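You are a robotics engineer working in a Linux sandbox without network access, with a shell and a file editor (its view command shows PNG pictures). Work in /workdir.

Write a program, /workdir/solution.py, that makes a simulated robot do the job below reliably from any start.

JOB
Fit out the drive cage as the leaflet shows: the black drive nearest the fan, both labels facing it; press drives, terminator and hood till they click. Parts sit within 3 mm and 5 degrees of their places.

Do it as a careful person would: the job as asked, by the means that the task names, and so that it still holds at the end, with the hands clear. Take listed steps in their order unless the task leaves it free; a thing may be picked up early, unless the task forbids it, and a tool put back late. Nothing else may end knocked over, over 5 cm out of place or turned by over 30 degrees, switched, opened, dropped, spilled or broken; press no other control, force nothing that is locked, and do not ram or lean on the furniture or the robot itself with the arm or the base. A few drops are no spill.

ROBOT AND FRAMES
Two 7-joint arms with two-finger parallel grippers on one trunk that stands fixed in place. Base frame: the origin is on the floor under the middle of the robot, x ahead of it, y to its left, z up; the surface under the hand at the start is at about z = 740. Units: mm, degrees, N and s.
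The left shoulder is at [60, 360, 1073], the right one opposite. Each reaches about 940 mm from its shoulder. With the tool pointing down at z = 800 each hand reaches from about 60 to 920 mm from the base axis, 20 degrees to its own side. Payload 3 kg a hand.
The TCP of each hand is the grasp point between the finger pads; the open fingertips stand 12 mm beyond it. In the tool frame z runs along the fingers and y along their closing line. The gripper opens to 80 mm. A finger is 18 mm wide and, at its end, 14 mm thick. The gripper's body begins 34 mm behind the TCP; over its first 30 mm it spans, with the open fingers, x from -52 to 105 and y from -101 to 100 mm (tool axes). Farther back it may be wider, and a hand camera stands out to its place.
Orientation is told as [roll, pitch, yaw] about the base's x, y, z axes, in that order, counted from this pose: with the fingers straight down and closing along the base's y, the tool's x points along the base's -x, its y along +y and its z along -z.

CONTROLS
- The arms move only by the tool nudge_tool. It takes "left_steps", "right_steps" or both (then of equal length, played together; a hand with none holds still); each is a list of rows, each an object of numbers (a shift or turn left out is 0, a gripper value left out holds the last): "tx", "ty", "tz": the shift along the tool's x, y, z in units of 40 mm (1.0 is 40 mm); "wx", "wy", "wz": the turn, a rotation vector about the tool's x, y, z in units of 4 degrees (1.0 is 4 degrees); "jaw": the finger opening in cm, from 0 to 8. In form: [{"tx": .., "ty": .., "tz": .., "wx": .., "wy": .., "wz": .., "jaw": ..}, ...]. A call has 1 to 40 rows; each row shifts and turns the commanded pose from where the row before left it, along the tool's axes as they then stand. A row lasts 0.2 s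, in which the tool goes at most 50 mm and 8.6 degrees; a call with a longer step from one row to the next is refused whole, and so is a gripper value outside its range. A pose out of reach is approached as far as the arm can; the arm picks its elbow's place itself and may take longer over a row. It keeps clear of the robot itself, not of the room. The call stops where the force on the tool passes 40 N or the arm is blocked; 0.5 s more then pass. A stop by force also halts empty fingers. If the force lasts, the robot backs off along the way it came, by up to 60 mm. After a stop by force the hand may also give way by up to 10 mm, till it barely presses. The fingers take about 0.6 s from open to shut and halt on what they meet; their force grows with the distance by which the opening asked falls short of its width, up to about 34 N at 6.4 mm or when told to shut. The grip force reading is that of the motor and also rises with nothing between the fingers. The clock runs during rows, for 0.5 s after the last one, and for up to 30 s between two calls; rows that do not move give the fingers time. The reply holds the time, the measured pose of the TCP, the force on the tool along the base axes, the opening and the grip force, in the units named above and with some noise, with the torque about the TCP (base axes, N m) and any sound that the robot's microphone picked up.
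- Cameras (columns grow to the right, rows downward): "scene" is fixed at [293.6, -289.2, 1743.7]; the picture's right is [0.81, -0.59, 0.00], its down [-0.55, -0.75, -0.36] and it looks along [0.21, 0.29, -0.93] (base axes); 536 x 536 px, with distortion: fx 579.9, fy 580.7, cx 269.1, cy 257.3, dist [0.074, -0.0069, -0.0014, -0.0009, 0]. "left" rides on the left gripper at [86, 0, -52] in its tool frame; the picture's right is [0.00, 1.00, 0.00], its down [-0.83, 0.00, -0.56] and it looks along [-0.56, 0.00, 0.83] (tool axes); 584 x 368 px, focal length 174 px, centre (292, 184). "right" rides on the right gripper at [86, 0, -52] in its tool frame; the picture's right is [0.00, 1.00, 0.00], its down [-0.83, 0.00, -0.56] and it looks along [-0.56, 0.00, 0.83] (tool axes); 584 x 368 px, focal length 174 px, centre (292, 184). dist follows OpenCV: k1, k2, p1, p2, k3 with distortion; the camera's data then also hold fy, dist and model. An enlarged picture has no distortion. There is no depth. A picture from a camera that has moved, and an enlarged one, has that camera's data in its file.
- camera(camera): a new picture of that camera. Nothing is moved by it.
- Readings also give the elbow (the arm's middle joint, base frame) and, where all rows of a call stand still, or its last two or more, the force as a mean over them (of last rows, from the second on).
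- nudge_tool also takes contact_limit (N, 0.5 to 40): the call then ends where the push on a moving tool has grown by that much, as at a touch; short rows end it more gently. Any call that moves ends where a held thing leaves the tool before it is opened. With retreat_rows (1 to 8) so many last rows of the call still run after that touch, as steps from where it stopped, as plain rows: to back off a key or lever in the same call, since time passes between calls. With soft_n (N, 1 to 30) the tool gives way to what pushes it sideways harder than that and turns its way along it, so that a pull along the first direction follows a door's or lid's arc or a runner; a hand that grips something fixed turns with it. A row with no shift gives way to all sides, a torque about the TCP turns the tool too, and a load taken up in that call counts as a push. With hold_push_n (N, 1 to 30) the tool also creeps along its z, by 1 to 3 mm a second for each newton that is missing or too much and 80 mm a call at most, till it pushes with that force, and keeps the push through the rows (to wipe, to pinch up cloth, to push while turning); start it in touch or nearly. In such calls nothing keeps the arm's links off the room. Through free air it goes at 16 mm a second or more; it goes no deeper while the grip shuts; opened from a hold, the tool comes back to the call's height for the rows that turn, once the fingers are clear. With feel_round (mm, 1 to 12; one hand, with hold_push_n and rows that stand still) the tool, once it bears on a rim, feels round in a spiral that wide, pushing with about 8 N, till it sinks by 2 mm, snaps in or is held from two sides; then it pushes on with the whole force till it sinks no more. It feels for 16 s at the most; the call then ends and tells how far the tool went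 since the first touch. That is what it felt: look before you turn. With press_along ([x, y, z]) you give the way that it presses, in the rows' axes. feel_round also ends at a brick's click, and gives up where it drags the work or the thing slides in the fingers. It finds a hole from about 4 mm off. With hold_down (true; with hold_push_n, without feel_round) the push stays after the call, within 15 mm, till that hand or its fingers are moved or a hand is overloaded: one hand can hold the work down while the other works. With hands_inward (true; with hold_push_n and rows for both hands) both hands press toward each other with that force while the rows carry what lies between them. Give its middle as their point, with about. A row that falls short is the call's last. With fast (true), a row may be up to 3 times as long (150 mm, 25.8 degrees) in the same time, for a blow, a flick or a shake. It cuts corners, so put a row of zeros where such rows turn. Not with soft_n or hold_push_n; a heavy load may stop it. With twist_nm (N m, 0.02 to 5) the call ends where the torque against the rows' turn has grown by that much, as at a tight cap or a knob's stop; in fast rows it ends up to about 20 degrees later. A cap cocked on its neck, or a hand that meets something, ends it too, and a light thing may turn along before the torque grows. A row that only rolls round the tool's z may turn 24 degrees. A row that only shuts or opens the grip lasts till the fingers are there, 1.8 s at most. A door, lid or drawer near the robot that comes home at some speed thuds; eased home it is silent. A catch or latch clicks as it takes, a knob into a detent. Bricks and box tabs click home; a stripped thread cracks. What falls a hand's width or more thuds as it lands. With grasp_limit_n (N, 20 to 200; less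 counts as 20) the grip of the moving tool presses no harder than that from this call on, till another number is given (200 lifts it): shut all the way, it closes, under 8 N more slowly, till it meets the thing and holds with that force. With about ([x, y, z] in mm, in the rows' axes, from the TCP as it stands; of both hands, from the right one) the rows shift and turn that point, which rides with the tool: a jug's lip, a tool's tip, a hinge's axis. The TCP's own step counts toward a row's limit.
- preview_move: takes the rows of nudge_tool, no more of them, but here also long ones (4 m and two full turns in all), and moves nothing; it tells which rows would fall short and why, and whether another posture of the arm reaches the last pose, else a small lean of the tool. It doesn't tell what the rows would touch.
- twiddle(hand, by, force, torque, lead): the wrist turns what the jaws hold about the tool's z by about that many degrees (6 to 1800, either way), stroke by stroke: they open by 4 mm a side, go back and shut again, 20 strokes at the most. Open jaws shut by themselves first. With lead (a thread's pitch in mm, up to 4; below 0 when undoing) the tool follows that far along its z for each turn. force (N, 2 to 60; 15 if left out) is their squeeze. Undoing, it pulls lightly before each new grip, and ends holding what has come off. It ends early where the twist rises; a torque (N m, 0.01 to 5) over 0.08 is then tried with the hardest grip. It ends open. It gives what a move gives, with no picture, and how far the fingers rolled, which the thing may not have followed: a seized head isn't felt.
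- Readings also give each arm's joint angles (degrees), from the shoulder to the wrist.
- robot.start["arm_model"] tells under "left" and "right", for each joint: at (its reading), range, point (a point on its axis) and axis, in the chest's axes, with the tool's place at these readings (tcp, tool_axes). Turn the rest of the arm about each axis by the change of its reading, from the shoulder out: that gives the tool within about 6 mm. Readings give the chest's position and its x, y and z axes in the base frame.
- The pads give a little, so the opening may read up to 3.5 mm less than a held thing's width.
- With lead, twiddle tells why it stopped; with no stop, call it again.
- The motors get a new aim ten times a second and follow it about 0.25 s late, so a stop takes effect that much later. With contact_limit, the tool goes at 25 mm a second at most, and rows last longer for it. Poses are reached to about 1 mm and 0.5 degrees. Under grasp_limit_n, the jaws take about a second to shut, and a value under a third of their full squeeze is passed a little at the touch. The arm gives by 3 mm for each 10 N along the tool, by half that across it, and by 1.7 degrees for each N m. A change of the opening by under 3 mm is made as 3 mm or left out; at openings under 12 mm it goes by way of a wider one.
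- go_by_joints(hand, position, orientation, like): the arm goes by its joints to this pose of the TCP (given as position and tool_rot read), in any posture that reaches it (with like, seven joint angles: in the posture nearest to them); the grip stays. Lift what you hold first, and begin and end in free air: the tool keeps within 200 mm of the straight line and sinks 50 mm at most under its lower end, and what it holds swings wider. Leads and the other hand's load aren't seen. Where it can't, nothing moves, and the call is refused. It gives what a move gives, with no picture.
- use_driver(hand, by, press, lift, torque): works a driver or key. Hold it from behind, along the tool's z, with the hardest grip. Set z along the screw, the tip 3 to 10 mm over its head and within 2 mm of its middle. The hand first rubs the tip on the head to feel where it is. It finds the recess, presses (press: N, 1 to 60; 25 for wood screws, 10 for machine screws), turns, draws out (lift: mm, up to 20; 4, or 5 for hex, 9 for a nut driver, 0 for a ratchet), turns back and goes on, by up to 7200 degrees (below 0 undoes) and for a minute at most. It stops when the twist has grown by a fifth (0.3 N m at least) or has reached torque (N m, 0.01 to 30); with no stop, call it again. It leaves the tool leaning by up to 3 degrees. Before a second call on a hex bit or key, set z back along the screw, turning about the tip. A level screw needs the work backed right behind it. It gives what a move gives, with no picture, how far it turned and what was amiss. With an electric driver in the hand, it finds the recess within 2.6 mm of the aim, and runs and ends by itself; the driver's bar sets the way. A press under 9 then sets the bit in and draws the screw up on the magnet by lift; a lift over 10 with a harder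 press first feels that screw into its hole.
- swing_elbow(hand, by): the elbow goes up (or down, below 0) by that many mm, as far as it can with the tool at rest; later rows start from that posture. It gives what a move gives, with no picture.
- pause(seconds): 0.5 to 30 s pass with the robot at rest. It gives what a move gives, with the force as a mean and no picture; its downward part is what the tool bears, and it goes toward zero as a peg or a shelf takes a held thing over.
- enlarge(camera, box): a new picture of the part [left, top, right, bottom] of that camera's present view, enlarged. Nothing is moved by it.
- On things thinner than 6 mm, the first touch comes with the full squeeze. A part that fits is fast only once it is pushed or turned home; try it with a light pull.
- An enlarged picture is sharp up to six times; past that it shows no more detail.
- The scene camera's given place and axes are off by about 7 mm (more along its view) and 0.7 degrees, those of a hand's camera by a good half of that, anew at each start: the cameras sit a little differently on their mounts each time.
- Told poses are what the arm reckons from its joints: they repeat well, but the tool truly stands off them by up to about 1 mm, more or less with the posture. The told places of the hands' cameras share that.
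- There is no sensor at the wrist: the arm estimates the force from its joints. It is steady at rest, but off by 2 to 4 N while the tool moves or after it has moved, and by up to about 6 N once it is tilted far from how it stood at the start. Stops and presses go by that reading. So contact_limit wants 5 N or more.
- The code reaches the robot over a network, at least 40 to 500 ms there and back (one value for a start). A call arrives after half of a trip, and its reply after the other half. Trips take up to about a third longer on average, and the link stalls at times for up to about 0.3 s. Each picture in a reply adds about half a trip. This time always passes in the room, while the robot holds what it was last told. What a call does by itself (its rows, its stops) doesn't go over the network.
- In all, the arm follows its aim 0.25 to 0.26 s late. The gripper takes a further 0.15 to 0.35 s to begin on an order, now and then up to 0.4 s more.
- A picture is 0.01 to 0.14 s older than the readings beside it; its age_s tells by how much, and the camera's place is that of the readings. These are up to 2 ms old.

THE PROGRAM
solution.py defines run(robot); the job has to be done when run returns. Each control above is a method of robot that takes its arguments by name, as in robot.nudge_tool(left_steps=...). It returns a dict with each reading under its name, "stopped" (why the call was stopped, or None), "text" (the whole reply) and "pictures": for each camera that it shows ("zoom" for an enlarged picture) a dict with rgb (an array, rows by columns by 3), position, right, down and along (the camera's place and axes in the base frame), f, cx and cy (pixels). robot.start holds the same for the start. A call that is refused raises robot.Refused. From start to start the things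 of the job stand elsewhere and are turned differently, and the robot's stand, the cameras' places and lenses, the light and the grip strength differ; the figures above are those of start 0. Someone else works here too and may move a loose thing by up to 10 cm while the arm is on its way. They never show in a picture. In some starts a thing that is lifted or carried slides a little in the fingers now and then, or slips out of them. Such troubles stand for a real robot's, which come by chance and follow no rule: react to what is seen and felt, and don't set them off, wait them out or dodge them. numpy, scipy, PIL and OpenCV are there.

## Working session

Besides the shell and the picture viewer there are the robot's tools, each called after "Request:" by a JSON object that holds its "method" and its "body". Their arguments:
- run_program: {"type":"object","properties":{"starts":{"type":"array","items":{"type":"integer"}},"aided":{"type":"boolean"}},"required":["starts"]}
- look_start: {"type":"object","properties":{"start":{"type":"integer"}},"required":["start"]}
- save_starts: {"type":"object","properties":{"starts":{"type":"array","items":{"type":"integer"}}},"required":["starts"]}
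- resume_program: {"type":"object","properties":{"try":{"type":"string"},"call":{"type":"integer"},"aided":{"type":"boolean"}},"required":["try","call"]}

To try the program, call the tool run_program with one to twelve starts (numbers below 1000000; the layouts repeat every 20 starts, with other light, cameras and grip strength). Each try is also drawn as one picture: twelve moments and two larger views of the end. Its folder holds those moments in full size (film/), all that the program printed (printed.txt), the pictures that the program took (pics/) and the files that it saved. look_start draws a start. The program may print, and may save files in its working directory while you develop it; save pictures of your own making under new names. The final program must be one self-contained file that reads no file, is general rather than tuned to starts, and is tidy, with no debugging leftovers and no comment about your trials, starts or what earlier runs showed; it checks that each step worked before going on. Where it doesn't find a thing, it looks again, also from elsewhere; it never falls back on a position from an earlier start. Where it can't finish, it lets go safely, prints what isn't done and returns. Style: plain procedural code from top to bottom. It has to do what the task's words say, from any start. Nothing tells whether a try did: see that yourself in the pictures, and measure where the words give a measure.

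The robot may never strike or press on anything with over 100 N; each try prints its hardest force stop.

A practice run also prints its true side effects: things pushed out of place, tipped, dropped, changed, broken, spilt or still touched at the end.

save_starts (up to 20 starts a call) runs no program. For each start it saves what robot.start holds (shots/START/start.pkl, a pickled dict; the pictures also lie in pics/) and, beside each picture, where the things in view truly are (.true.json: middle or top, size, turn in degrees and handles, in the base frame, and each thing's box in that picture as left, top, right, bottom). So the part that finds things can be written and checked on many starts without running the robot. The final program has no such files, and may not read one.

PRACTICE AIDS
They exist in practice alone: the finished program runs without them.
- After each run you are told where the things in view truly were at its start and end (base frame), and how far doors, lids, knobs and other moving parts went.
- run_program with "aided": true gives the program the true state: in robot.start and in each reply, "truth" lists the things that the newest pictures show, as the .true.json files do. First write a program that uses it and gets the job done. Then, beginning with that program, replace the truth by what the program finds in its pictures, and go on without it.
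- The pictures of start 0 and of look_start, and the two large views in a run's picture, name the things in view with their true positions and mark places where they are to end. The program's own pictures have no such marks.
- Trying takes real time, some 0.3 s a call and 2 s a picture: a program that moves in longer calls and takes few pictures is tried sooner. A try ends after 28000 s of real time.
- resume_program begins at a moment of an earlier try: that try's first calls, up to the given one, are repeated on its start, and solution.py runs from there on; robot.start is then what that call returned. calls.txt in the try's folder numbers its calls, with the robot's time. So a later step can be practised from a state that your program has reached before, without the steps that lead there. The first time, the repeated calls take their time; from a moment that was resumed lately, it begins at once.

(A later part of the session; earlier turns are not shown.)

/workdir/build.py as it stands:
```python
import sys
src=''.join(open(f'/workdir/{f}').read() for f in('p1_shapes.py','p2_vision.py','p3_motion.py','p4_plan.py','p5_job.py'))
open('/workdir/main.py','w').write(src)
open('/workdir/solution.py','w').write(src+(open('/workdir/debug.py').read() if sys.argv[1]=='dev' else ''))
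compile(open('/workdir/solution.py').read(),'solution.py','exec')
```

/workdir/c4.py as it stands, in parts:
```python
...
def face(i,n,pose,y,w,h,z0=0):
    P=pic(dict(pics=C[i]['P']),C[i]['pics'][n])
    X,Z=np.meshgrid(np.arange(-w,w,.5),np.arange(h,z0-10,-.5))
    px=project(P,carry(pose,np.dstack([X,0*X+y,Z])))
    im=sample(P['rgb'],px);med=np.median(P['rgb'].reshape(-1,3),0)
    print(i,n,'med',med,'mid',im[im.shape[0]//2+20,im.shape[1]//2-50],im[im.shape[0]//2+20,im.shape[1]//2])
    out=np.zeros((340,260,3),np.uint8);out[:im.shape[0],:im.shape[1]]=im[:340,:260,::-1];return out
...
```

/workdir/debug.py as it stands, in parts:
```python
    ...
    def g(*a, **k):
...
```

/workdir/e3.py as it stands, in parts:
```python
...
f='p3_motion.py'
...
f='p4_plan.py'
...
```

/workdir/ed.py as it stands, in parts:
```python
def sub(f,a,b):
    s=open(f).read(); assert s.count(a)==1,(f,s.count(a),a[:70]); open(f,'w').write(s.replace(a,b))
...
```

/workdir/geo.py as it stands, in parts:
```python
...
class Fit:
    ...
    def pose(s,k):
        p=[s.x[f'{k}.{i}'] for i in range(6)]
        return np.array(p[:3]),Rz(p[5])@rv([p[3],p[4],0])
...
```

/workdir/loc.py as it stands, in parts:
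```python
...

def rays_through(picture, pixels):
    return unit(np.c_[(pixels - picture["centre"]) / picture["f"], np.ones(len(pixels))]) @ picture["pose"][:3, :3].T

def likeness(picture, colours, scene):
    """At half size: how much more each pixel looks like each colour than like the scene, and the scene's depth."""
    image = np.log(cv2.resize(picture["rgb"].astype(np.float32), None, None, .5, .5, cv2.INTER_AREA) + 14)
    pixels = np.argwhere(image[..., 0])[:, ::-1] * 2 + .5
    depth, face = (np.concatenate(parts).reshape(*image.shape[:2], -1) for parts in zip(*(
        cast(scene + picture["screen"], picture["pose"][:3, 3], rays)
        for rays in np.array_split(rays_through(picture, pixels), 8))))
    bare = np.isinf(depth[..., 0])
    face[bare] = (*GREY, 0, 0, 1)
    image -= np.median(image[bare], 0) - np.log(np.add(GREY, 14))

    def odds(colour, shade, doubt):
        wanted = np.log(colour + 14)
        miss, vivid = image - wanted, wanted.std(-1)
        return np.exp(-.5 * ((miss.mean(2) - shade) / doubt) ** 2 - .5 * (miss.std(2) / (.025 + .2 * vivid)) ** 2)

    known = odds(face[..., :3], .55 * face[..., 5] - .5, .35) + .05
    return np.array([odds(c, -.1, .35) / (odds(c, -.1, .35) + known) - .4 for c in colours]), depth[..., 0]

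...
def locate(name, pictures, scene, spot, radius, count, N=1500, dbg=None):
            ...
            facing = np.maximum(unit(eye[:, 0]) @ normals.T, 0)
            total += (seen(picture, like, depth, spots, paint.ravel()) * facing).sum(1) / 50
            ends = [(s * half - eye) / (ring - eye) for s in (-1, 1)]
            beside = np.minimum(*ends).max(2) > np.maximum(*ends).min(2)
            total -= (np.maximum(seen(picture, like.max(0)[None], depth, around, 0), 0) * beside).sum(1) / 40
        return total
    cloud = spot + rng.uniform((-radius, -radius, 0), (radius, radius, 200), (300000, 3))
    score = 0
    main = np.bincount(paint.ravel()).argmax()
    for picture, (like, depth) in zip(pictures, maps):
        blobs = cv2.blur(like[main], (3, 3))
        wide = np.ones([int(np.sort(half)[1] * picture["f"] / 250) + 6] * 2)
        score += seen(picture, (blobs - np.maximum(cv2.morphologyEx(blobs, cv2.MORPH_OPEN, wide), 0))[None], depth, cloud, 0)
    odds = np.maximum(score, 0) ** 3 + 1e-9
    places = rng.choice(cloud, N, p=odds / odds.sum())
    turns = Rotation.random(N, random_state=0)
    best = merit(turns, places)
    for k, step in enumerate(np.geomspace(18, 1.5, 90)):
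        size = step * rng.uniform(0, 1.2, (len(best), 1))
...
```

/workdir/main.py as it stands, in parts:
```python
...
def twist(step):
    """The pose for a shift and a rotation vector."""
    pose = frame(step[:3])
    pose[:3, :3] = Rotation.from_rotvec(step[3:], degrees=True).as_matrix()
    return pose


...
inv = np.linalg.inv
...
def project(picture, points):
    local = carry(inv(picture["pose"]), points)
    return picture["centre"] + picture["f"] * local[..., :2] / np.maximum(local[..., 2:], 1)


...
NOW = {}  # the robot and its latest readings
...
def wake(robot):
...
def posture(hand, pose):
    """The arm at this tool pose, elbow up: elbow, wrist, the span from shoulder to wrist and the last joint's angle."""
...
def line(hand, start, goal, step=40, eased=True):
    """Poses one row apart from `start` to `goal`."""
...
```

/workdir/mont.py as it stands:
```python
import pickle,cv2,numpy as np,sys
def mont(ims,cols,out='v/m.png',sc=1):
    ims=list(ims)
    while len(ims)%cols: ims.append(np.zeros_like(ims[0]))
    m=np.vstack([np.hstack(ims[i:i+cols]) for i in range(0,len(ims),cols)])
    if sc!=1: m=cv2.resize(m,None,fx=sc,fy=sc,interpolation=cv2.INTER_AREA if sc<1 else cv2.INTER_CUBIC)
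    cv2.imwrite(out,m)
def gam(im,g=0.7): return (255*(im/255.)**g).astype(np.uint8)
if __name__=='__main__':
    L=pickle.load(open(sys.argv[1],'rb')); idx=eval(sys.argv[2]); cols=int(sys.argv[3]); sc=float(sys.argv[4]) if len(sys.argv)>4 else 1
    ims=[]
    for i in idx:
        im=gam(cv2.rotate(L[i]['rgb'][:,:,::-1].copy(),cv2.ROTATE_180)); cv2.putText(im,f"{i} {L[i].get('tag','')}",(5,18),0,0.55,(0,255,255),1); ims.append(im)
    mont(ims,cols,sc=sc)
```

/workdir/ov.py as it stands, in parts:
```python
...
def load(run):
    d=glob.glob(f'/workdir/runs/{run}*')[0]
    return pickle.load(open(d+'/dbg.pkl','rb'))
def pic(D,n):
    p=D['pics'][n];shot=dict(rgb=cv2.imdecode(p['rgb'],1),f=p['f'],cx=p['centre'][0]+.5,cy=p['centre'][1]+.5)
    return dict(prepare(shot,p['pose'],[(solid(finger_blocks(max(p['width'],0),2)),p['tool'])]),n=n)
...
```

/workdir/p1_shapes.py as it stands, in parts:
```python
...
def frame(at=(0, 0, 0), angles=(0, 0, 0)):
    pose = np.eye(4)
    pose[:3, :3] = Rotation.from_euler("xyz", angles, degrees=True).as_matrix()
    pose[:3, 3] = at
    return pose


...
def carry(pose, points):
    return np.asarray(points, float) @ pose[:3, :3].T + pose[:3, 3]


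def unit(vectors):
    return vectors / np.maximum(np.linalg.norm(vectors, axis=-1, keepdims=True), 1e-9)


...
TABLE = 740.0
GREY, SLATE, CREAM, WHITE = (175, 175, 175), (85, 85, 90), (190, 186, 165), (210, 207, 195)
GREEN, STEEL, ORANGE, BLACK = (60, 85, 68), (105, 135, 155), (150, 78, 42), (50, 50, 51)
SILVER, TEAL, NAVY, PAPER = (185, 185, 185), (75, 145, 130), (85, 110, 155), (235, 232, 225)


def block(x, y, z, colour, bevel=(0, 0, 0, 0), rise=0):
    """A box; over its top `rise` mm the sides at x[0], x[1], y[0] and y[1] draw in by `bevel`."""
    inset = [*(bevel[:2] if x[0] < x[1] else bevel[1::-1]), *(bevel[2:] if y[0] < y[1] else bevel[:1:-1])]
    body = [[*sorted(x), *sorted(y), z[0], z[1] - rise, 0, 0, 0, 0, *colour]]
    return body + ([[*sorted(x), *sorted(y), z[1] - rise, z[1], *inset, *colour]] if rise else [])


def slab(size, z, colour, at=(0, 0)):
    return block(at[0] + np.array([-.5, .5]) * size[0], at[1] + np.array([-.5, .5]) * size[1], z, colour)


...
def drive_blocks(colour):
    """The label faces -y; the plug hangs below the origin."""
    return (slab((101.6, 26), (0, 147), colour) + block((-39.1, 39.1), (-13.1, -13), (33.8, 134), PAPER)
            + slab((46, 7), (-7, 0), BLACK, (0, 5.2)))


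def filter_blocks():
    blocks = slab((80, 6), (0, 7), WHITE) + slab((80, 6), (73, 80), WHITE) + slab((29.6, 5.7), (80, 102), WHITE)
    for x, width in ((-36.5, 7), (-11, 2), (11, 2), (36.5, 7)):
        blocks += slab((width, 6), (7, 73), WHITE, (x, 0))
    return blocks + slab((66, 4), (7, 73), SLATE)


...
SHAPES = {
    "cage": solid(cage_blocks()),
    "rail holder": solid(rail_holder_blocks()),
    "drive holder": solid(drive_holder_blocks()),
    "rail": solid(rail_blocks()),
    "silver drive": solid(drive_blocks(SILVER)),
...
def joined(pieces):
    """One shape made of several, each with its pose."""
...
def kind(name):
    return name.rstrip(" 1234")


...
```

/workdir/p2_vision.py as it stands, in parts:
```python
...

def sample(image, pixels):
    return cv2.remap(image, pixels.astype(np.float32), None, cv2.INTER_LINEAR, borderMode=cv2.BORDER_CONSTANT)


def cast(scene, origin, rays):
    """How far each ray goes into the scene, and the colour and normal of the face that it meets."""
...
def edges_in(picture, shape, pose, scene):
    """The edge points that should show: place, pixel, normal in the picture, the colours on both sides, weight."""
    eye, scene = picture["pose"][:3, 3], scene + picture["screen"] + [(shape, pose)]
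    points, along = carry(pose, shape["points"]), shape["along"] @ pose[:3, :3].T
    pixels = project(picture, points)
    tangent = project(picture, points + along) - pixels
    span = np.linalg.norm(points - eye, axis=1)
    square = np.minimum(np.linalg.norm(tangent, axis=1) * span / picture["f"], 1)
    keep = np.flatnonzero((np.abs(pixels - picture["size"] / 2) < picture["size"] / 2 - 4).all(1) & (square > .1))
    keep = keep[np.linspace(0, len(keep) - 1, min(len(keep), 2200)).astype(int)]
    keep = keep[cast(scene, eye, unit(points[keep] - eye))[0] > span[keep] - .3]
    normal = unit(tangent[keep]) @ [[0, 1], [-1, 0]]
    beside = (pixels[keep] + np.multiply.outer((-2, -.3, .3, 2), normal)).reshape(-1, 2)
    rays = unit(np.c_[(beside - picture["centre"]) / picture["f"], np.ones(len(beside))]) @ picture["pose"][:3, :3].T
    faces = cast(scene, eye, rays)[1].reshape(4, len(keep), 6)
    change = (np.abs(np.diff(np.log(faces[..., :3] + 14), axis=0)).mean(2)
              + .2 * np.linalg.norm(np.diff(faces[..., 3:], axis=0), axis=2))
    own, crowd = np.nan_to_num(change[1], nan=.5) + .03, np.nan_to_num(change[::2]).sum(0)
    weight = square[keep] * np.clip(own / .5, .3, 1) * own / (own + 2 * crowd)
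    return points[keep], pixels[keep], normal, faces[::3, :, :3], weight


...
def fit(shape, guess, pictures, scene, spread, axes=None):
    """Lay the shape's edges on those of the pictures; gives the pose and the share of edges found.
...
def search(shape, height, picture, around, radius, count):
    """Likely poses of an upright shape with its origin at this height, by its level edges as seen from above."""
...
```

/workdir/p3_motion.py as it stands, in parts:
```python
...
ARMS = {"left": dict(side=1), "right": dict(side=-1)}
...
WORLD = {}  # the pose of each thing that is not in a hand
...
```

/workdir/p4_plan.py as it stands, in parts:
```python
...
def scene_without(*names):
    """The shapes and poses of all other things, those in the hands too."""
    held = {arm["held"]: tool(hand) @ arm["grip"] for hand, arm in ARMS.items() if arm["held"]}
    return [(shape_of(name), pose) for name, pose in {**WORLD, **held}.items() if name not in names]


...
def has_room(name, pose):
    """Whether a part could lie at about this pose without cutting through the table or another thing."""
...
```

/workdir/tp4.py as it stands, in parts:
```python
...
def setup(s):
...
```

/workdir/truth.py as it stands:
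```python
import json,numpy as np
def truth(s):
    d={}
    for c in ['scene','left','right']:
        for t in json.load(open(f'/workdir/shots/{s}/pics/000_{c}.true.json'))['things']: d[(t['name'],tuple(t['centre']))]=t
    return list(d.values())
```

View /workdir/runs/020_start69/film.png

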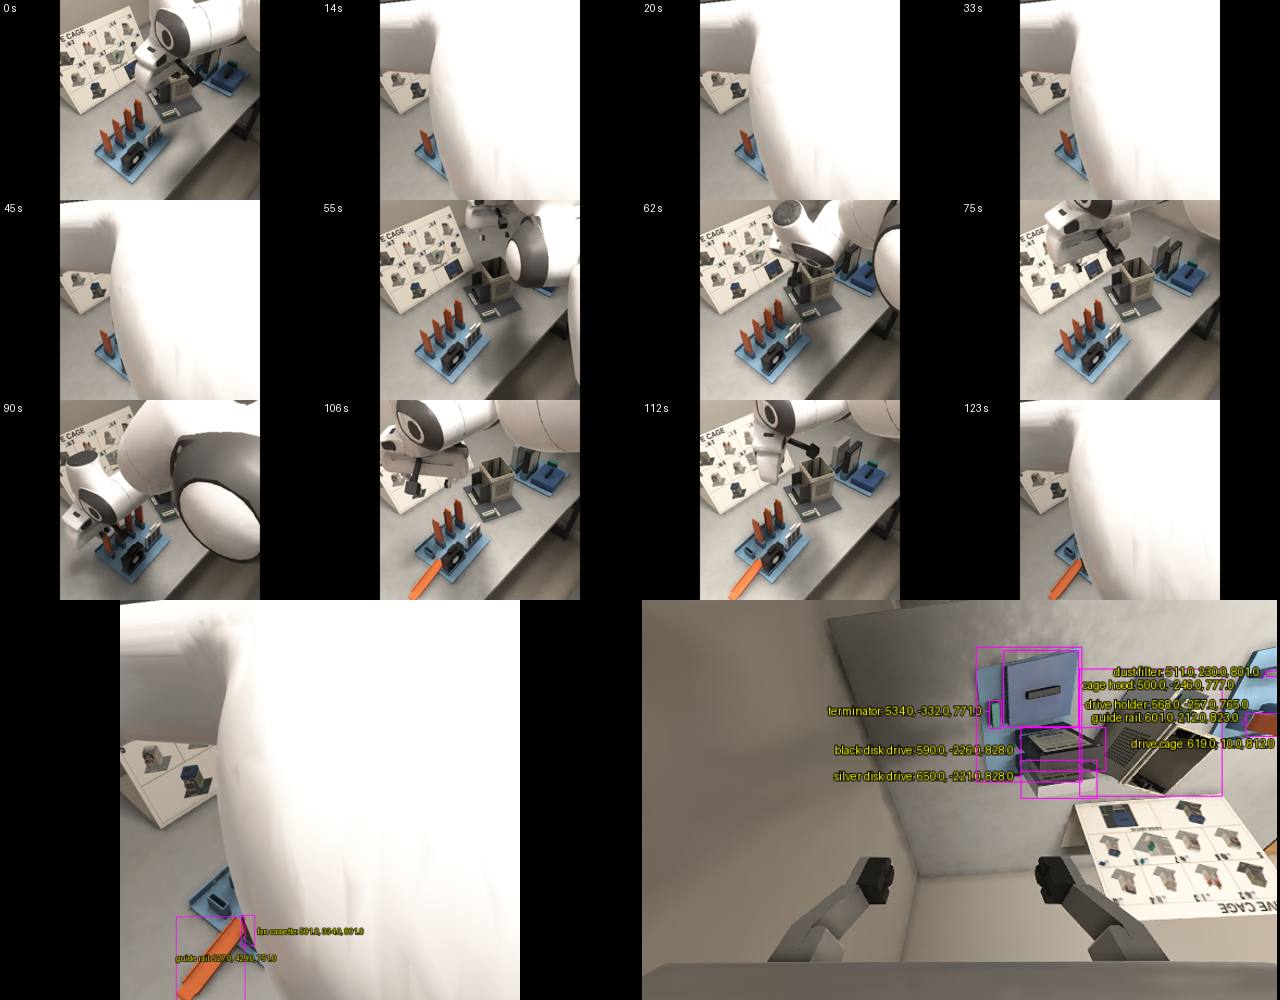

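```bash
cd /workdir && cp -r p1_shapes.py p2_vision.py p3_motion.py p4_plan.py p5_job.py /tmp/ && mkdir -p bak020 && cp p[1-5]_*.py bak020/ && python3 - <<'E'
from ed import *
sub('p1_shapes.py','''SILVER, TEAL, NAVY, PAPER = (185, 185, 185), (75, 145, 130), (85, 110, 155), (235, 232, 225)
''','''SILVER, TEAL, NAVY, PAPER = (185, 185, 185), (75, 145, 130), (85, 110, 155), (235, 232, 225)
MESH, BOARD = (120, 121, 124), (48, 115, 66)
''')
sub('p1_shapes.py',"slab((66, 4), (7, 73), SLATE)","slab((66, 4), (7, 73), MESH)")
sub('p1_shapes.py',"            + slab((46, 7), (-7, 0), BLACK, (0, 5.2)))","            + block((-44, 44), (13, 13.1), (4, 74), BOARD) + slab((46, 7), (-7, 0), BLACK, (0, 5.2)))")
sub('p2_vision.py','''def sample(image, pixels):''','''def rays_through(picture, pixels):
    return unit(np.c_[(pixels - picture["centre"]) / picture["f"], np.ones(len(pixels))]) @ picture["pose"][:3, :3].T


def sample(image, pixels):''')
sub('p2_vision.py','''    rays = unit(np.c_[(beside - picture["centre"]) / picture["f"], np.ones(len(beside))]) @ picture["pose"][:3, :3].T
    faces = cast(scene, eye, rays)[1]''','''    faces = cast(scene, eye, rays_through(picture, beside))[1]''')
sub('loc.py','''    return np.array([odds(c, -.1, .35) / (odds(c, -.1, .35) + known) - .4 for c in colours]), depth[..., 0]''','''    maps = np.array([odds(c, -.1, .35) / (odds(c, -.1, .35) + known) - .4 for c in colours])
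    twins = cv2.dilate((face[..., :3] == colours[:, None, None]).all(3).transpose(1, 2, 0).astype(np.uint8), np.ones((3, 3)))
    return np.where(np.atleast_3d(twins).transpose(2, 0, 1), np.minimum(maps, 0), maps), depth[..., 0]''')
sub('loc.py','''    main = np.bincount(paint.ravel()).argmax()
''','''    main = np.bincount(paint.ravel()) > len(paint) / 8
''')
sub('loc.py',"cv2.blur(like[main], (3, 3))","cv2.blur(like[main].max(0), (3, 3))")
E
python3 build.py dev
cat > c3.py <<'E'
from ov import *
from loc import *
import time
C=pickle.load(open('lost.pkl','rb'))
try: old={**pickle.load(open('found_a.pkl','rb')),**pickle.load(open('found_b.pkl','rb'))}
except: old={}
extra={};out={}
for i in eval(sys.argv[1]):
    c=C[i];k=kind(c['name']);t=c['t']
    if not t or t['centre'][2]<700: continue
    P=[pic(dict(pics=c['P']),n) for n in c['pics']]
    WORLD.clear();WORLD.update({n:p for n,p in c['world'].items() if n!=c['name']});WORLD.update(extra.setdefault(c['run'],{}))
    for a in ARMS.values(): a['held']=None
    sc=scene_without()
    t0=time.time();dbg={};S=SHAPES[k];mid=(S['low']+S['high'])/2
    R=locate(k,P,sc,np.r_[c['pose'][:2,3],740],350,4,dbg=dbg)
    t1=time.time();G=[]
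    for a in ((0,0,0),(90,0,0),(-90,0,0),(0,90,0),(0,-90,0)):
        if 'drive' not in k and k!='filter' : break
        rest=frame(angles=a)@frame(-mid);J=joined([(S,rest)])
        G+=[g@rest for g in search(J,TABLE+4-J['low'][2],P[0],c['pose'][:3,3],250,2)]
    t2=time.time()
    F=[fit(S,p,P,sc,(5,5,5,*[400/np.linalg.norm(S['high']-mid)]*3)) for p in [p for p,s in R]+G+[c['goal']]]
    j=np.argmax([f[1]-.2*(not has_room(c['name'],f[0])) for f in F]);p,sh=F[j]
    turns=[(0,0,0),(180,0,0),(0,180,0),(0,0,180)]
    F2=[fit(S,p@frame(mid,a)@frame(-mid),P,sc,(3,3,3,*[250/np.linalg.norm(S['high']-mid)]*3)) for a in turns]
    p2,sh2=max(F2,key=lambda f:f[1])
    e=lambda p:f"{np.linalg.norm(carry(p,mid)-t['centre']):.0f}/t{np.degrees(np.arccos(p[2,2])):.0f}"
    ok=np.linalg.norm(carry(p2,mid)-t['centre'])<7
    print(i,k[:6],'t',t['tilt'],'|',' '.join(f"{e(p)}/{s:.2f}" for p,s in R[:2]),'|',j if j<len(F)-1 else 'G',e(p),'%.2f'%sh,'|',e(p2),'%.2f'%sh2,'' if has_room(c['name'],p2) else 'noroom','' if ok else 'XXX',flush=True)
    if ok: out[i]=p2
    if ok or i in old: extra[c['run']][c['name']]=p2 if ok else old[i]
pickle.dump({**{i:p for i,p in old.items() if i in eval(sys.argv[1])},**out},open(f'found_{sys.argv[2]}.pkl','wb'))
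E
export OMP_NUM_THREADS=1 OPENBLAS_NUM_THREADS=1
(time python3 c3.py "range(0,38)" a > o1.txt) 2>&1 | grep real & python3 c3.py "range(38,78)" b > o2.txt; wait; cat o1.txt o2.txt | grep -E "XXX|noroom|drive|silver|black|filter"; cat o1.txt o2.txt | grep -vc XXX
```

```text
real	4m15.099s
0 rail t 90 | 160/t109/0.15 165/t76/0.15 | 2 168/t94 0.83 | 169/t85 0.87  XXX
1 rail t 0 | 13/t174/0.19 18/t20/0.13 | G 3/t2 0.50 | 5/t3 0.45 noroom 
2 rail t 14 | 7/t167/0.08 11/t162/0.06 | 3 75/t101 0.31 | 77/t78 0.32 noroom XXX
3 silver t 90 | 293/t100/0.12 281/t149/0.12 | 4 172/t0 0.80 | 172/t0 0.81 noroom XXX
4 black  t 90 | 588/t148/0.09 553/t157/0.08 | 0 581/t133 0.48 | 582/t133 0.57  XXX
6 filter t 0 | 199/t66/0.32 192/t105/0.27 | G 1/t2 0.70 | 1/t1 0.70 noroom 
12 rail t 90 | 35/t88/0.92 48/t93/0.87 | 0 40/t85 0.55 | 40/t87 0.63 noroom XXX
13 silver t 0 | 202/t93/0.25 215/t90/0.21 | 9 299/t87 0.35 | 299/t93 0.36  XXX
14 black  t 0 | 52/t68/0.23 59/t81/0.23 | G 1/t0 0.66 | 1/t1 0.66 noroom 
16 filter t 76 | 2/t68/1.39 15/t96/0.84 | 10 178/t91 0.96 | 179/t90 0.96 noroom XXX
20 rail t 4 | 10/t174/0.14 9/t166/0.14 | 1 11/t165 0.34 | 11/t16 0.40 noroom XXX
22 silver t 90 | 230/t147/0.17 182/t47/0.17 | 1 197/t41 0.19 | 198/t40 0.16  XXX
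23 black  t 99 | 1/t82/0.44 15/t85/0.36 | 1 3/t98 0.52 | 2/t99 0.55 noroom 
24 fan t 11 | 16/t9/0.49 13/t168/0.42 | 2 1/t10 0.72 | 21/t170 0.73 noroom XXX
25 filter t 90 | 156/t96/0.33 220/t38/0.33 | 6 1/t89 0.82 | 1/t89 0.81  
28 rail t 15 | 6/t164/0.77 15/t17/0.61 | 1 3/t15 0.65 | 3/t15 0.65 noroom 
31 rail t 0 | 8/t176/0.37 13/t179/0.32 | G 1/t1 0.51 | 1/t1 0.51 noroom 
32 silver t 6 | 272/t116/0.16 167/t68/0.16 | 8 321/t94 0.50 | 317/t85 0.54 noroom XXX
33 black  t 57 | 7/t72/0.67 16/t47/0.60 | 1 2/t56 0.48 | 2/t56 0.47  
35 filter t 99 | 2/t96/1.23 14/t98/0.99 | 4 127/t13 0.99 | 127/t11 0.99 noroom XXX
38 rail t 90 | 7/t95/1.24 24/t88/1.04 | 2 1/t89 0.62 | 5/t91 0.79 noroom 
40 silver t 90 | 141/t145/0.18 129/t143/0.17 | 2 149/t115 0.25 | 149/t115 0.26  XXX
41 black  t 104 | 7/t107/0.69 30/t113/0.56 | 0 4/t105 0.57 | 4/t104 0.57  
43 filter t 44 | 354/t108/0.29 263/t95/0.27 | 13 106/t88 0.68 | 106/t89 0.72 noroom XXX
45 rail t 0 | 8/t5/0.12 25/t156/0.09 | G 2/t2 0.49 | 2/t1 0.49 noroom 
47 silver t 157 | 55/t31/0.36 31/t105/0.32 | 0 58/t24 0.40 | 58/t24 0.40 noroom XXX
48 black  t 117 | 18/t97/0.54 35/t90/0.38 | 5 193/t3 0.12 | 195/t2 0.12  XXX
50 filter t 15 | 6/t19/0.34 11/t85/0.34 | 0 2/t13 0.71 | 2/t13 0.72  
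53 black  t 124 | 9/t61/0.47 25/t14/0.22 | 0 7/t55 0.64 | 2/t125 0.70  
55 filter t 68 | 284/t97/0.25 272/t128/0.23 | 13 157/t93 0.52 | 158/t84 0.64 noroom XXX
59 black  t 90 | 6/t90/0.88 14/t112/0.21 | 0 1/t90 0.55 | 1/t90 0.55  
60 fan t 0 | 7/t16/0.24 272/t88/0.23 | G 1/t1 0.68 | 1/t1 0.68 noroom 
61 filter t 54 | 399/t72/0.25 326/t137/0.23 | 11 176/t90 0.75 | 176/t90 0.83 noroom XXX
63 hood t 84 | 18/t105/0.55 8/t87/0.49 | 3 1/t84 0.67 | 1/t84 0.68 noroom 
67 silver t 79 | 5/t80/0.52 19/t70/0.41 | 0 2/t78 0.59 | 2/t78 0.59 noroom 
68 black  t 36 | 13/t27/0.15 503/t109/0.14 | 3 442/t114 0.58 | 442/t114 0.59  XXX
70 filter t 90 | 16/t89/0.27 256/t120/0.24 | 6 1/t90 0.75 | 1/t90 0.75  
71 termin t 0 | 4/t7/0.60 12/t26/0.32 | 0 1/t1 0.72 | 1/t1 0.72 noroom 
72 hood t 0 | 3/t1/1.17 28/t126/0.92 | G 1/t0 0.79 | 1/t0 0.79 noroom 
73 black  t 80 | 435/t168/0.14 404/t109/0.10 | 3 335/t55 0.31 | 336/t56 0.32  XXX
75 filter t 92 | 15/t89/0.44 9/t74/0.33 | 8 1/t91 0.80 | 1/t91 0.80  
76 termin t 90 | 326/t47/0.65 345/t50/0.58 | G 456/t13 0.31 | 459/t174 0.47 noroom XXX
77 hood t 119 | 47/t155/0.27 86/t150/0.25 | 3 16/t66 0.43 | 21/t61 0.59  XXX
53
```

```bash
cd /workdir && cat > c5.py <<'E'
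from ov import *
ims=[]
for d in sorted(glob.glob('runs/020*')):
    D=load(d.split('/')[-1]);Y,X=np.meshgrid(np.arange(1000,-900,-4.),np.arange(1250,150,-4.));G=np.dstack([X,Y,0*X+740])
    st=[]
    for n,p in D['pics'].items():
        if p['f']>260 or n>30: continue
        P=pic(D,n);px=project(P,G);ok=(np.abs(px-P['size']/2)<P['size']/2-2).all(2)&(carry(inv(P['pose']),G)[...,2]>50)
        st.append(np.where(ok[...,None],sample(P['rgb'],px).astype(float),np.nan))
    im=np.nan_to_num(np.nanmedian(st,0)).astype(np.uint8)[:,:,::-1].copy()
    for x in range(200,1300,200): cv2.line(im,(0,(1250-x)//4),(8,(1250-x)//4),(0,255,255));cv2.putText(im,str(x),(8,(1250-x)//4+3),0,.3,(0,255,255))
    for y in range(-800,1000,200): cv2.line(im,((1000-y)//4,0),((1000-y)//4,8),(0,255,255));cv2.putText(im,str(y),((1000-y)//4-10,18),0,.3,(0,255,255))
    cv2.putText(im,d[-2:],(440,265),0,.6,(0,255,255));ims.append(im)
mont(ims,4)
E
python3 c5.py 2>/dev/null
```

```text
(no output)
```

View /workdir/v/m.png

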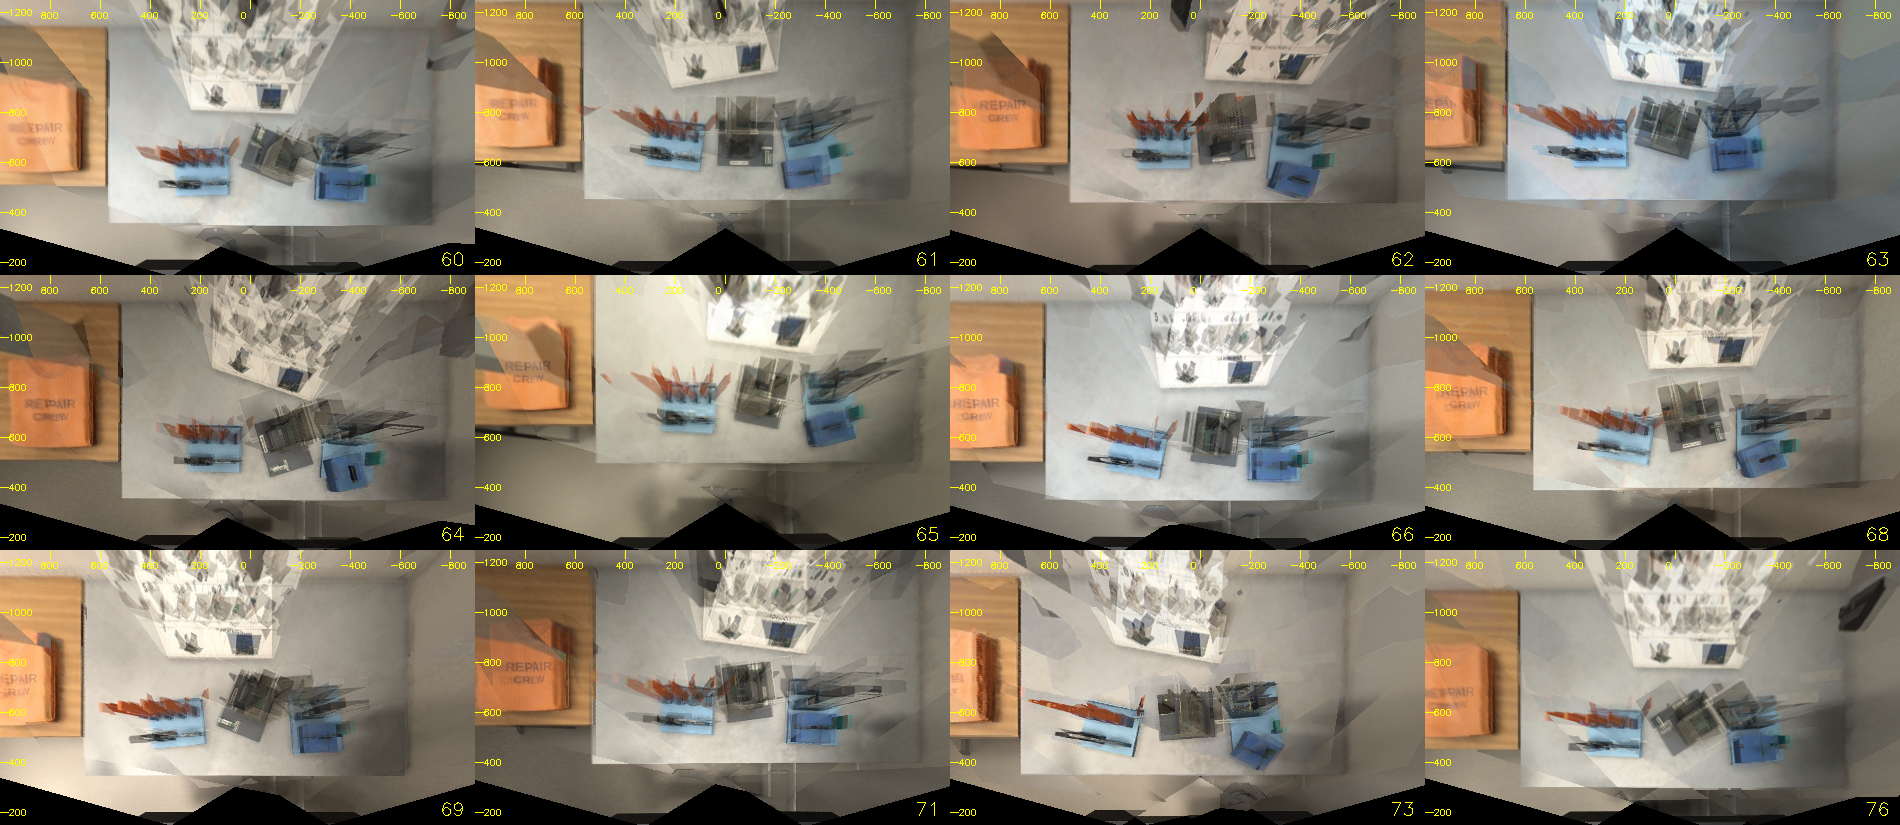

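```bash
cd /workdir && tail -12 runs/019_start45/log.txt | cut -c1-250; tail -5 runs/019_start45/calls.txt | cut -c1-300; cat > c6.py <<'E'
from tp4 import *
setup(0)
M=pickle.load(open('shots/0/start.pkl','rb'))['arm_model']
def fk(h,q):
    m=M[h];T=np.eye(4)
    for a,p,ax,qq in zip(m['at'],m['point'],m['axis'],q):
        T=T@frame(p)@twist(np.r_[0,0,0,np.array(ax)*(qq-a)])@frame(-np.array(p))
    B=frame(m['tcp']);B[:3,:3]=np.array(m['tool_axes']).T
    return frame((0,0,1073))@T@B
def wristq(h,pose):
    elbow,wrist,span,turn=posture(h,pose);way=unit(wrist-ARMS[h]['shoulder']);up=unit((0,0,1)-way*way[2])
    f=unit(wrist-elbow-82*up);n=np.cross(f,pose[:3,2]);lat=np.cross(up,way)
    return np.degrees(np.arctan2(np.cross(lat,n)@f,n@lat)),np.degrees(np.arccos(f@pose[:3,2])),turn,span
rng=np.random.default_rng(0);k=0
while k<22:
    q=np.array([rng.uniform(-10,40),rng.uniform(0,45),0,rng.uniform(70,145),rng.uniform(-100,100),rng.uniform(5,110),rng.uniform(-190,100)])
    T=fk('left',q)
    if T[2,2]>-.35 or not 740<T[2,3]<1000: continue
    k+=1;print(q[4:].round(),np.round(wristq('left',T)),'tilt',round(np.degrees(np.arccos(-T[2,2]))),T[:3,3].round())
E
python3 c6.py
```

```text
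[218   400] install =========== terminator
[220   404]   fit#72 base_stands drive holder pic70 f=415 share=0.74 d= [ 0.24 -1.07  0.38  0.08 -0.01 -0.3 ]
[221   404]   fit#73 part_stands terminator pic71 f=868 share=0.68 d= [ 0.9   0.74  0.02 -0.01 -0.06 -0.85]
[221   404]   fit#74 part_stands terminator pic71 f=868 share=0.80 d= [ 1.31  0.73  1.46 -0.16 -0.87 -0.82]
[224   413]   fit#75 part_stands terminator pic72 f=868 share=0.73 d= [ 0.23  0.12 -0.01  0.   -0.03  0.04]
[224   413]   fit#76 part_stands terminator pic72 f=868 share=0.78 d= [ 0.06  0.1  -0.31 -0.12 -1.17  0.11]
[232   428]   pick -> ('right', 'w', 47.2, 'F', [-0.2, -1.2, 0.7], array([ -0.26,   0.  ,  19.15,   0.  ,  -0.2 , 180.  ]), 'sag', 1, [-5, 36, -6, 106, 4, 39, -108])
[232   428] DROP at row 9 of 18
[233   430]   nudge right 13  F [-0.8, -0.1, 1.7] w 23.1 z 952.1 !!stopped in row 7 (right hand): the held thing left the tool; the commanded pose is now the measured one {'heard': 'thud'}
[234   431] TROUBLE in insert the terminator slipped out of the fingers
[234   431] TROUBLE in install the terminator slipped out of the fingers
[237   439] end real 463 clicks 0
233 429.9 s nudge_tool
234 430.7 s nudge_tool
235 435.8 s nudge_tool
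236 437.9 s nudge_tool
237 439.3 s go_by_joints
[-79.  71.  79.] [ 78.  72.  77. 586.] tilt 69 [717. 524. 875.]
[-15.  70.  99.] [ 15.  74.  98. 549.] tilt 42 [532. 303. 743.]
[-1. 61. 38.] [  0.  65.  38. 465.] tilt 28 [414.  91. 836.]
[86. 17. 21.] [-72.  18.  20. 483.] tilt 28 [616. 278. 770.]
[ 8. 51. 80.] [ -8.  54.  80. 614.] tilt 7 [651.   1. 851.]
[  12.   32. -120.] [ -11.   37. -118.  386.] tilt 15 [473. 300. 783.]
[  19.   94. -148.] [ -19.   98. -147.  533.] tilt 46 [377.  26. 977.]
[-88.  45. -65.] [ 84.  45. -70. 420.] tilt 56 [550.  94. 972.]
[ 16.  25. -37.] [-14.  29. -36. 530.] tilt 7 [662. 254. 748.]
[14.  6. 34.] [ -8.  11.  35. 380.] tilt 27 [592. 223. 956.]
[-86.  57.  26.] [ 83.  58.  21. 382.] tilt 57 [474. 352. 771.]
[  27.   57. -143.] [ -25.   62. -140.  423.] tilt 25 [520. 354. 938.]
[-8. 58. 39.] [  8.  63.  38. 481.] tilt 17 [531. 173. 908.]
[ -15.   97. -165.] [  15.  100. -166.  554.] tilt 60 [426. 131. 857.]
[41. 91. 95.] [-41.  93.  96. 642.] tilt 49 [562. -51. 978.]
[95. 58. 28.] [-92.  58.  33. 375.] tilt 61 [365.  17. 830.]
[40. 36. 33.] [-36.  40.  37. 423.] tilt 23 [428.  56. 803.]
[-85.  31. -23.] [ 80.  31. -26. 511.] tilt 43 [649. 109. 858.]
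[  80.   41. -121.] [ -76.   42. -117.  475.] tilt 51 [674. 326. 964.]
[ -49.   13. -185.] [  39.   15. -185.  557.] tilt 40 [675. -46. 995.]
[-79.  52. -76.] [ 75.  54. -80. 377.] tilt 52 [527. 314. 891.]
[ 45.  14. -88.] [-37.  17. -83. 500.] tilt 21 [685. 368. 806.]
```

```bash
cd /workdir && ls runs/019_start45/*.pkl | tr '\n' ' '; cat > RESUME <<'E'
wake(robot)
for h in ARMS: print(h,NOW[h+"_position"],NOW[h+"_tool_rot"],NOW[h+"_joint angles"],NOW[h+"_elbow"])
print(robot.start["text"][:700])
E
python3 build.py dev
```

```text
runs/019_start45/dbg.pkl runs/019_start45/state_111.pkl runs/019_start45/state_121.pkl runs/019_start45/state_130.pkl runs/019_start45/state_144.pkl runs/019_start45/state_154.pkl runs/019_start45/state_165.pkl runs/019_start45/state_174.pkl runs/019_start45/state_188.pkl runs/019_start45/state_196.pkl runs/019_start45/state_210.pkl runs/019_start45/state_218.pkl runs/019_start45/state_234.pkl runs/019_start45/state_53.pkl runs/019_start45/state_76.pkl runs/019_start45/state_89.pkl runs/019_start45/state_97.pkl 
```

Request:
{"method": "resume_program", "body": {"try": "runs/019_start45", "call": 235}}

```text
start 45: the program ran to its end; ended at 436 s after 0 calls; force stops 0; side effects: none; picture: runs/021_start45/film.png
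truly, at the start (base frame, mm): drive cage middle [759.0, -144.0, 812.0], turned -12.0 degrees; guide rail middle [753.0, 218.0, 823.0], turned 88.0 degrees; guide rail middle [751.0, 166.0, 823.0], turned 88.0 degrees; guide rail middle [749.0, 114.0, 823.0], turned -92.0 degrees; guide rail middle [747.0, 62.0, 823.0], turned -92.0 degrees; fan cassette middle [664.0, 196.0, 801.0], turned -92.0 degrees; dust filter middle [660.0, 92.0, 801.0], turned -92.0 degrees; silver disk drive middle [806.0, -376.0, 828.0], turned -86.0 degrees; black disk drive middle [747.0, -380.0, 828.0], turned -86.0 degrees; terminator middle [690.0, -487.0, 771.0], turned -86.0 degrees; cage hood middle [629.0, -379.0, 777.0], turned 105.0 degrees; rail holder middle [712.0, 142.0, 762.0], turned -92.0 degrees; drive holder middle [725.0, -412.0, 765.0], turned -86.0 degrees
truly, at the end (base frame, mm): drive cage middle [759.0, -144.0, 812.0], turned -12.0 degrees; guide rail middle [697.0, -71.0, 833.0], turned 168.0 degrees; guide rail middle [559.0, -248.0, 744.0], turned 36.0 degrees; guide rail middle [755.0, 76.0, 822.0], turned -87.0 degrees; guide rail middle [747.0, 60.0, 823.0], turned -92.0 degrees; fan cassette middle [595.0, 217.0, 764.0], turned -50.0 degrees; dust filter middle [734.0, -192.0, 876.0], turned -15.0 degrees; silver disk drive middle [877.0, -211.0, 765.0], turned -13.0 degrees; black disk drive middle [833.0, -274.0, 800.0], turned 77.0 degrees; terminator middle [690.0, -488.0, 771.0], turned -86.0 degrees; cage hood middle [629.0, -380.0, 777.0], turned 105.0 degrees; drive holder middle [725.0, -413.0, 765.0], turned -86.0 degrees
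st recent call last):
  File "solution.py", line 1220, in run
    globals()["robot"] = robot; exec(open("/workdir/RESUME").read(), globals())
                                ~~~~^^^^^^^^^^^^^^^^^^^^^^^^^^^^^^^^^^^^^^^^^^^
  File "<string>", line 1, in <module>
  File "solution.py", line 485, in wake
    shot = robot.start["pictures"][hand]
           ~~~~~~~~~~~~~~~~~~~~~~~^^^^^^
KeyError: 'left'

real s 306 pics 0 clicks 0
```

```bash
cd /workdir && cat > RESUME <<'E'
S=robot.start
for h in ARMS: print(h,S[h+"_position"],S[h+"_tool_rot"],S[h+"_joint angles"],S[h+"_elbow"])
print(S["stopped"],S["text"][:600])
E
```

```text
(no output)
```

Request:
{"method": "resume_program", "body": {"try": "runs/019_start45", "call": 235}}

```text
start 45: the program ran to its end; ended at 436 s after 0 calls; force stops 0; side effects: none; picture: runs/022_start45/film.png
truly, at the start (base frame, mm): drive cage middle [759.0, -144.0, 812.0], turned -12.0 degrees; guide rail middle [753.0, 218.0, 823.0], turned 88.0 degrees; guide rail middle [751.0, 166.0, 823.0], turned 88.0 degrees; guide rail middle [749.0, 114.0, 823.0], turned -92.0 degrees; guide rail middle [747.0, 62.0, 823.0], turned -92.0 degrees; fan cassette middle [664.0, 196.0, 801.0], turned -92.0 degrees; dust filter middle [660.0, 92.0, 801.0], turned -92.0 degrees; silver disk drive middle [806.0, -376.0, 828.0], turned -86.0 degrees; black disk drive middle [747.0, -380.0, 828.0], turned -86.0 degrees; terminator middle [690.0, -487.0, 771.0], turned -86.0 degrees; cage hood middle [629.0, -379.0, 777.0], turned 105.0 degrees; rail holder middle [712.0, 142.0, 762.0], turned -92.0 degrees; drive holder middle [725.0, -412.0, 765.0], turned -86.0 degrees
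truly, at the end (base frame, mm): drive cage middle [759.0, -144.0, 812.0], turned -12.0 degrees; guide rail middle [697.0, -71.0, 833.0], turned 168.0 degrees; guide rail middle [559.0, -248.0, 744.0], turned 36.0 degrees; guide rail middle [755.0, 76.0, 822.0], turned -87.0 degrees; guide rail middle [747.0, 60.0, 823.0], turned -92.0 degrees; fan cassette middle [595.0, 217.0, 764.0], turned -50.0 degrees; dust filter middle [734.0, -192.0, 876.0], turned -15.0 degrees; silver disk drive middle [877.0, -211.0, 765.0], turned -13.0 degrees; black disk drive middle [833.0, -274.0, 800.0], turned 77.0 degrees; terminator middle [690.0, -488.0, 771.0], turned -86.0 degrees; cage hood middle [629.0, -380.0, 777.0], turned 105.0 degrees; drive holder middle [725.0, -413.0, 765.0], turned -86.0 degrees
left [451.7, 640.1, 1151.1] [0.0, -0.1, 35.2] [1.1, -17.2, -32.9, 122.2, -9.7, 72.4, 7.6] [33.9, 405.1, 1395.1]
right [494.7, -496.5, 1064.1] [-0.6, -0.7, -53.6] [-2.2, -15.9, -14.3, 136.6, -5.6, 58.7, 40.6] [50.1, -380.1, 1399.0]
None time: 435.8
left_position: [451.7, 640.1, 1151.1]
left_tool_rot: [0.0, -0.1, 35.2]
left_force: [-0.8, 1.2, 1.0]
left_moment: [-0.13, 0.09, 0.12]
left_width: 79.8
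left_gripper_force: 0.1
left_joint angles: [1.1, -17.2, -32.9, 122.2, -9.7, 72.4, 7.6]
left_elbow: [33.9, 405.1, 1395.1]
right_position: [494.7, -496.5, 1064.1]
right_tool_rot: [-0.6, -0.7, -53.6]
right_force: [-0.4, -2.1, 1.0]
right_moment: [0.2, -0.03, 0.02]
right_width: 79.4
right_gripper_force: 0.0
right_joint angles: [-2.2, -15.9, -14.3, 136.6, -5.6, 58.7, 40.6]
right_elbow: [50.1, -380.1, 1399.0]
right joints allow a turn about 
real s 3 pics 0 clicks None
```

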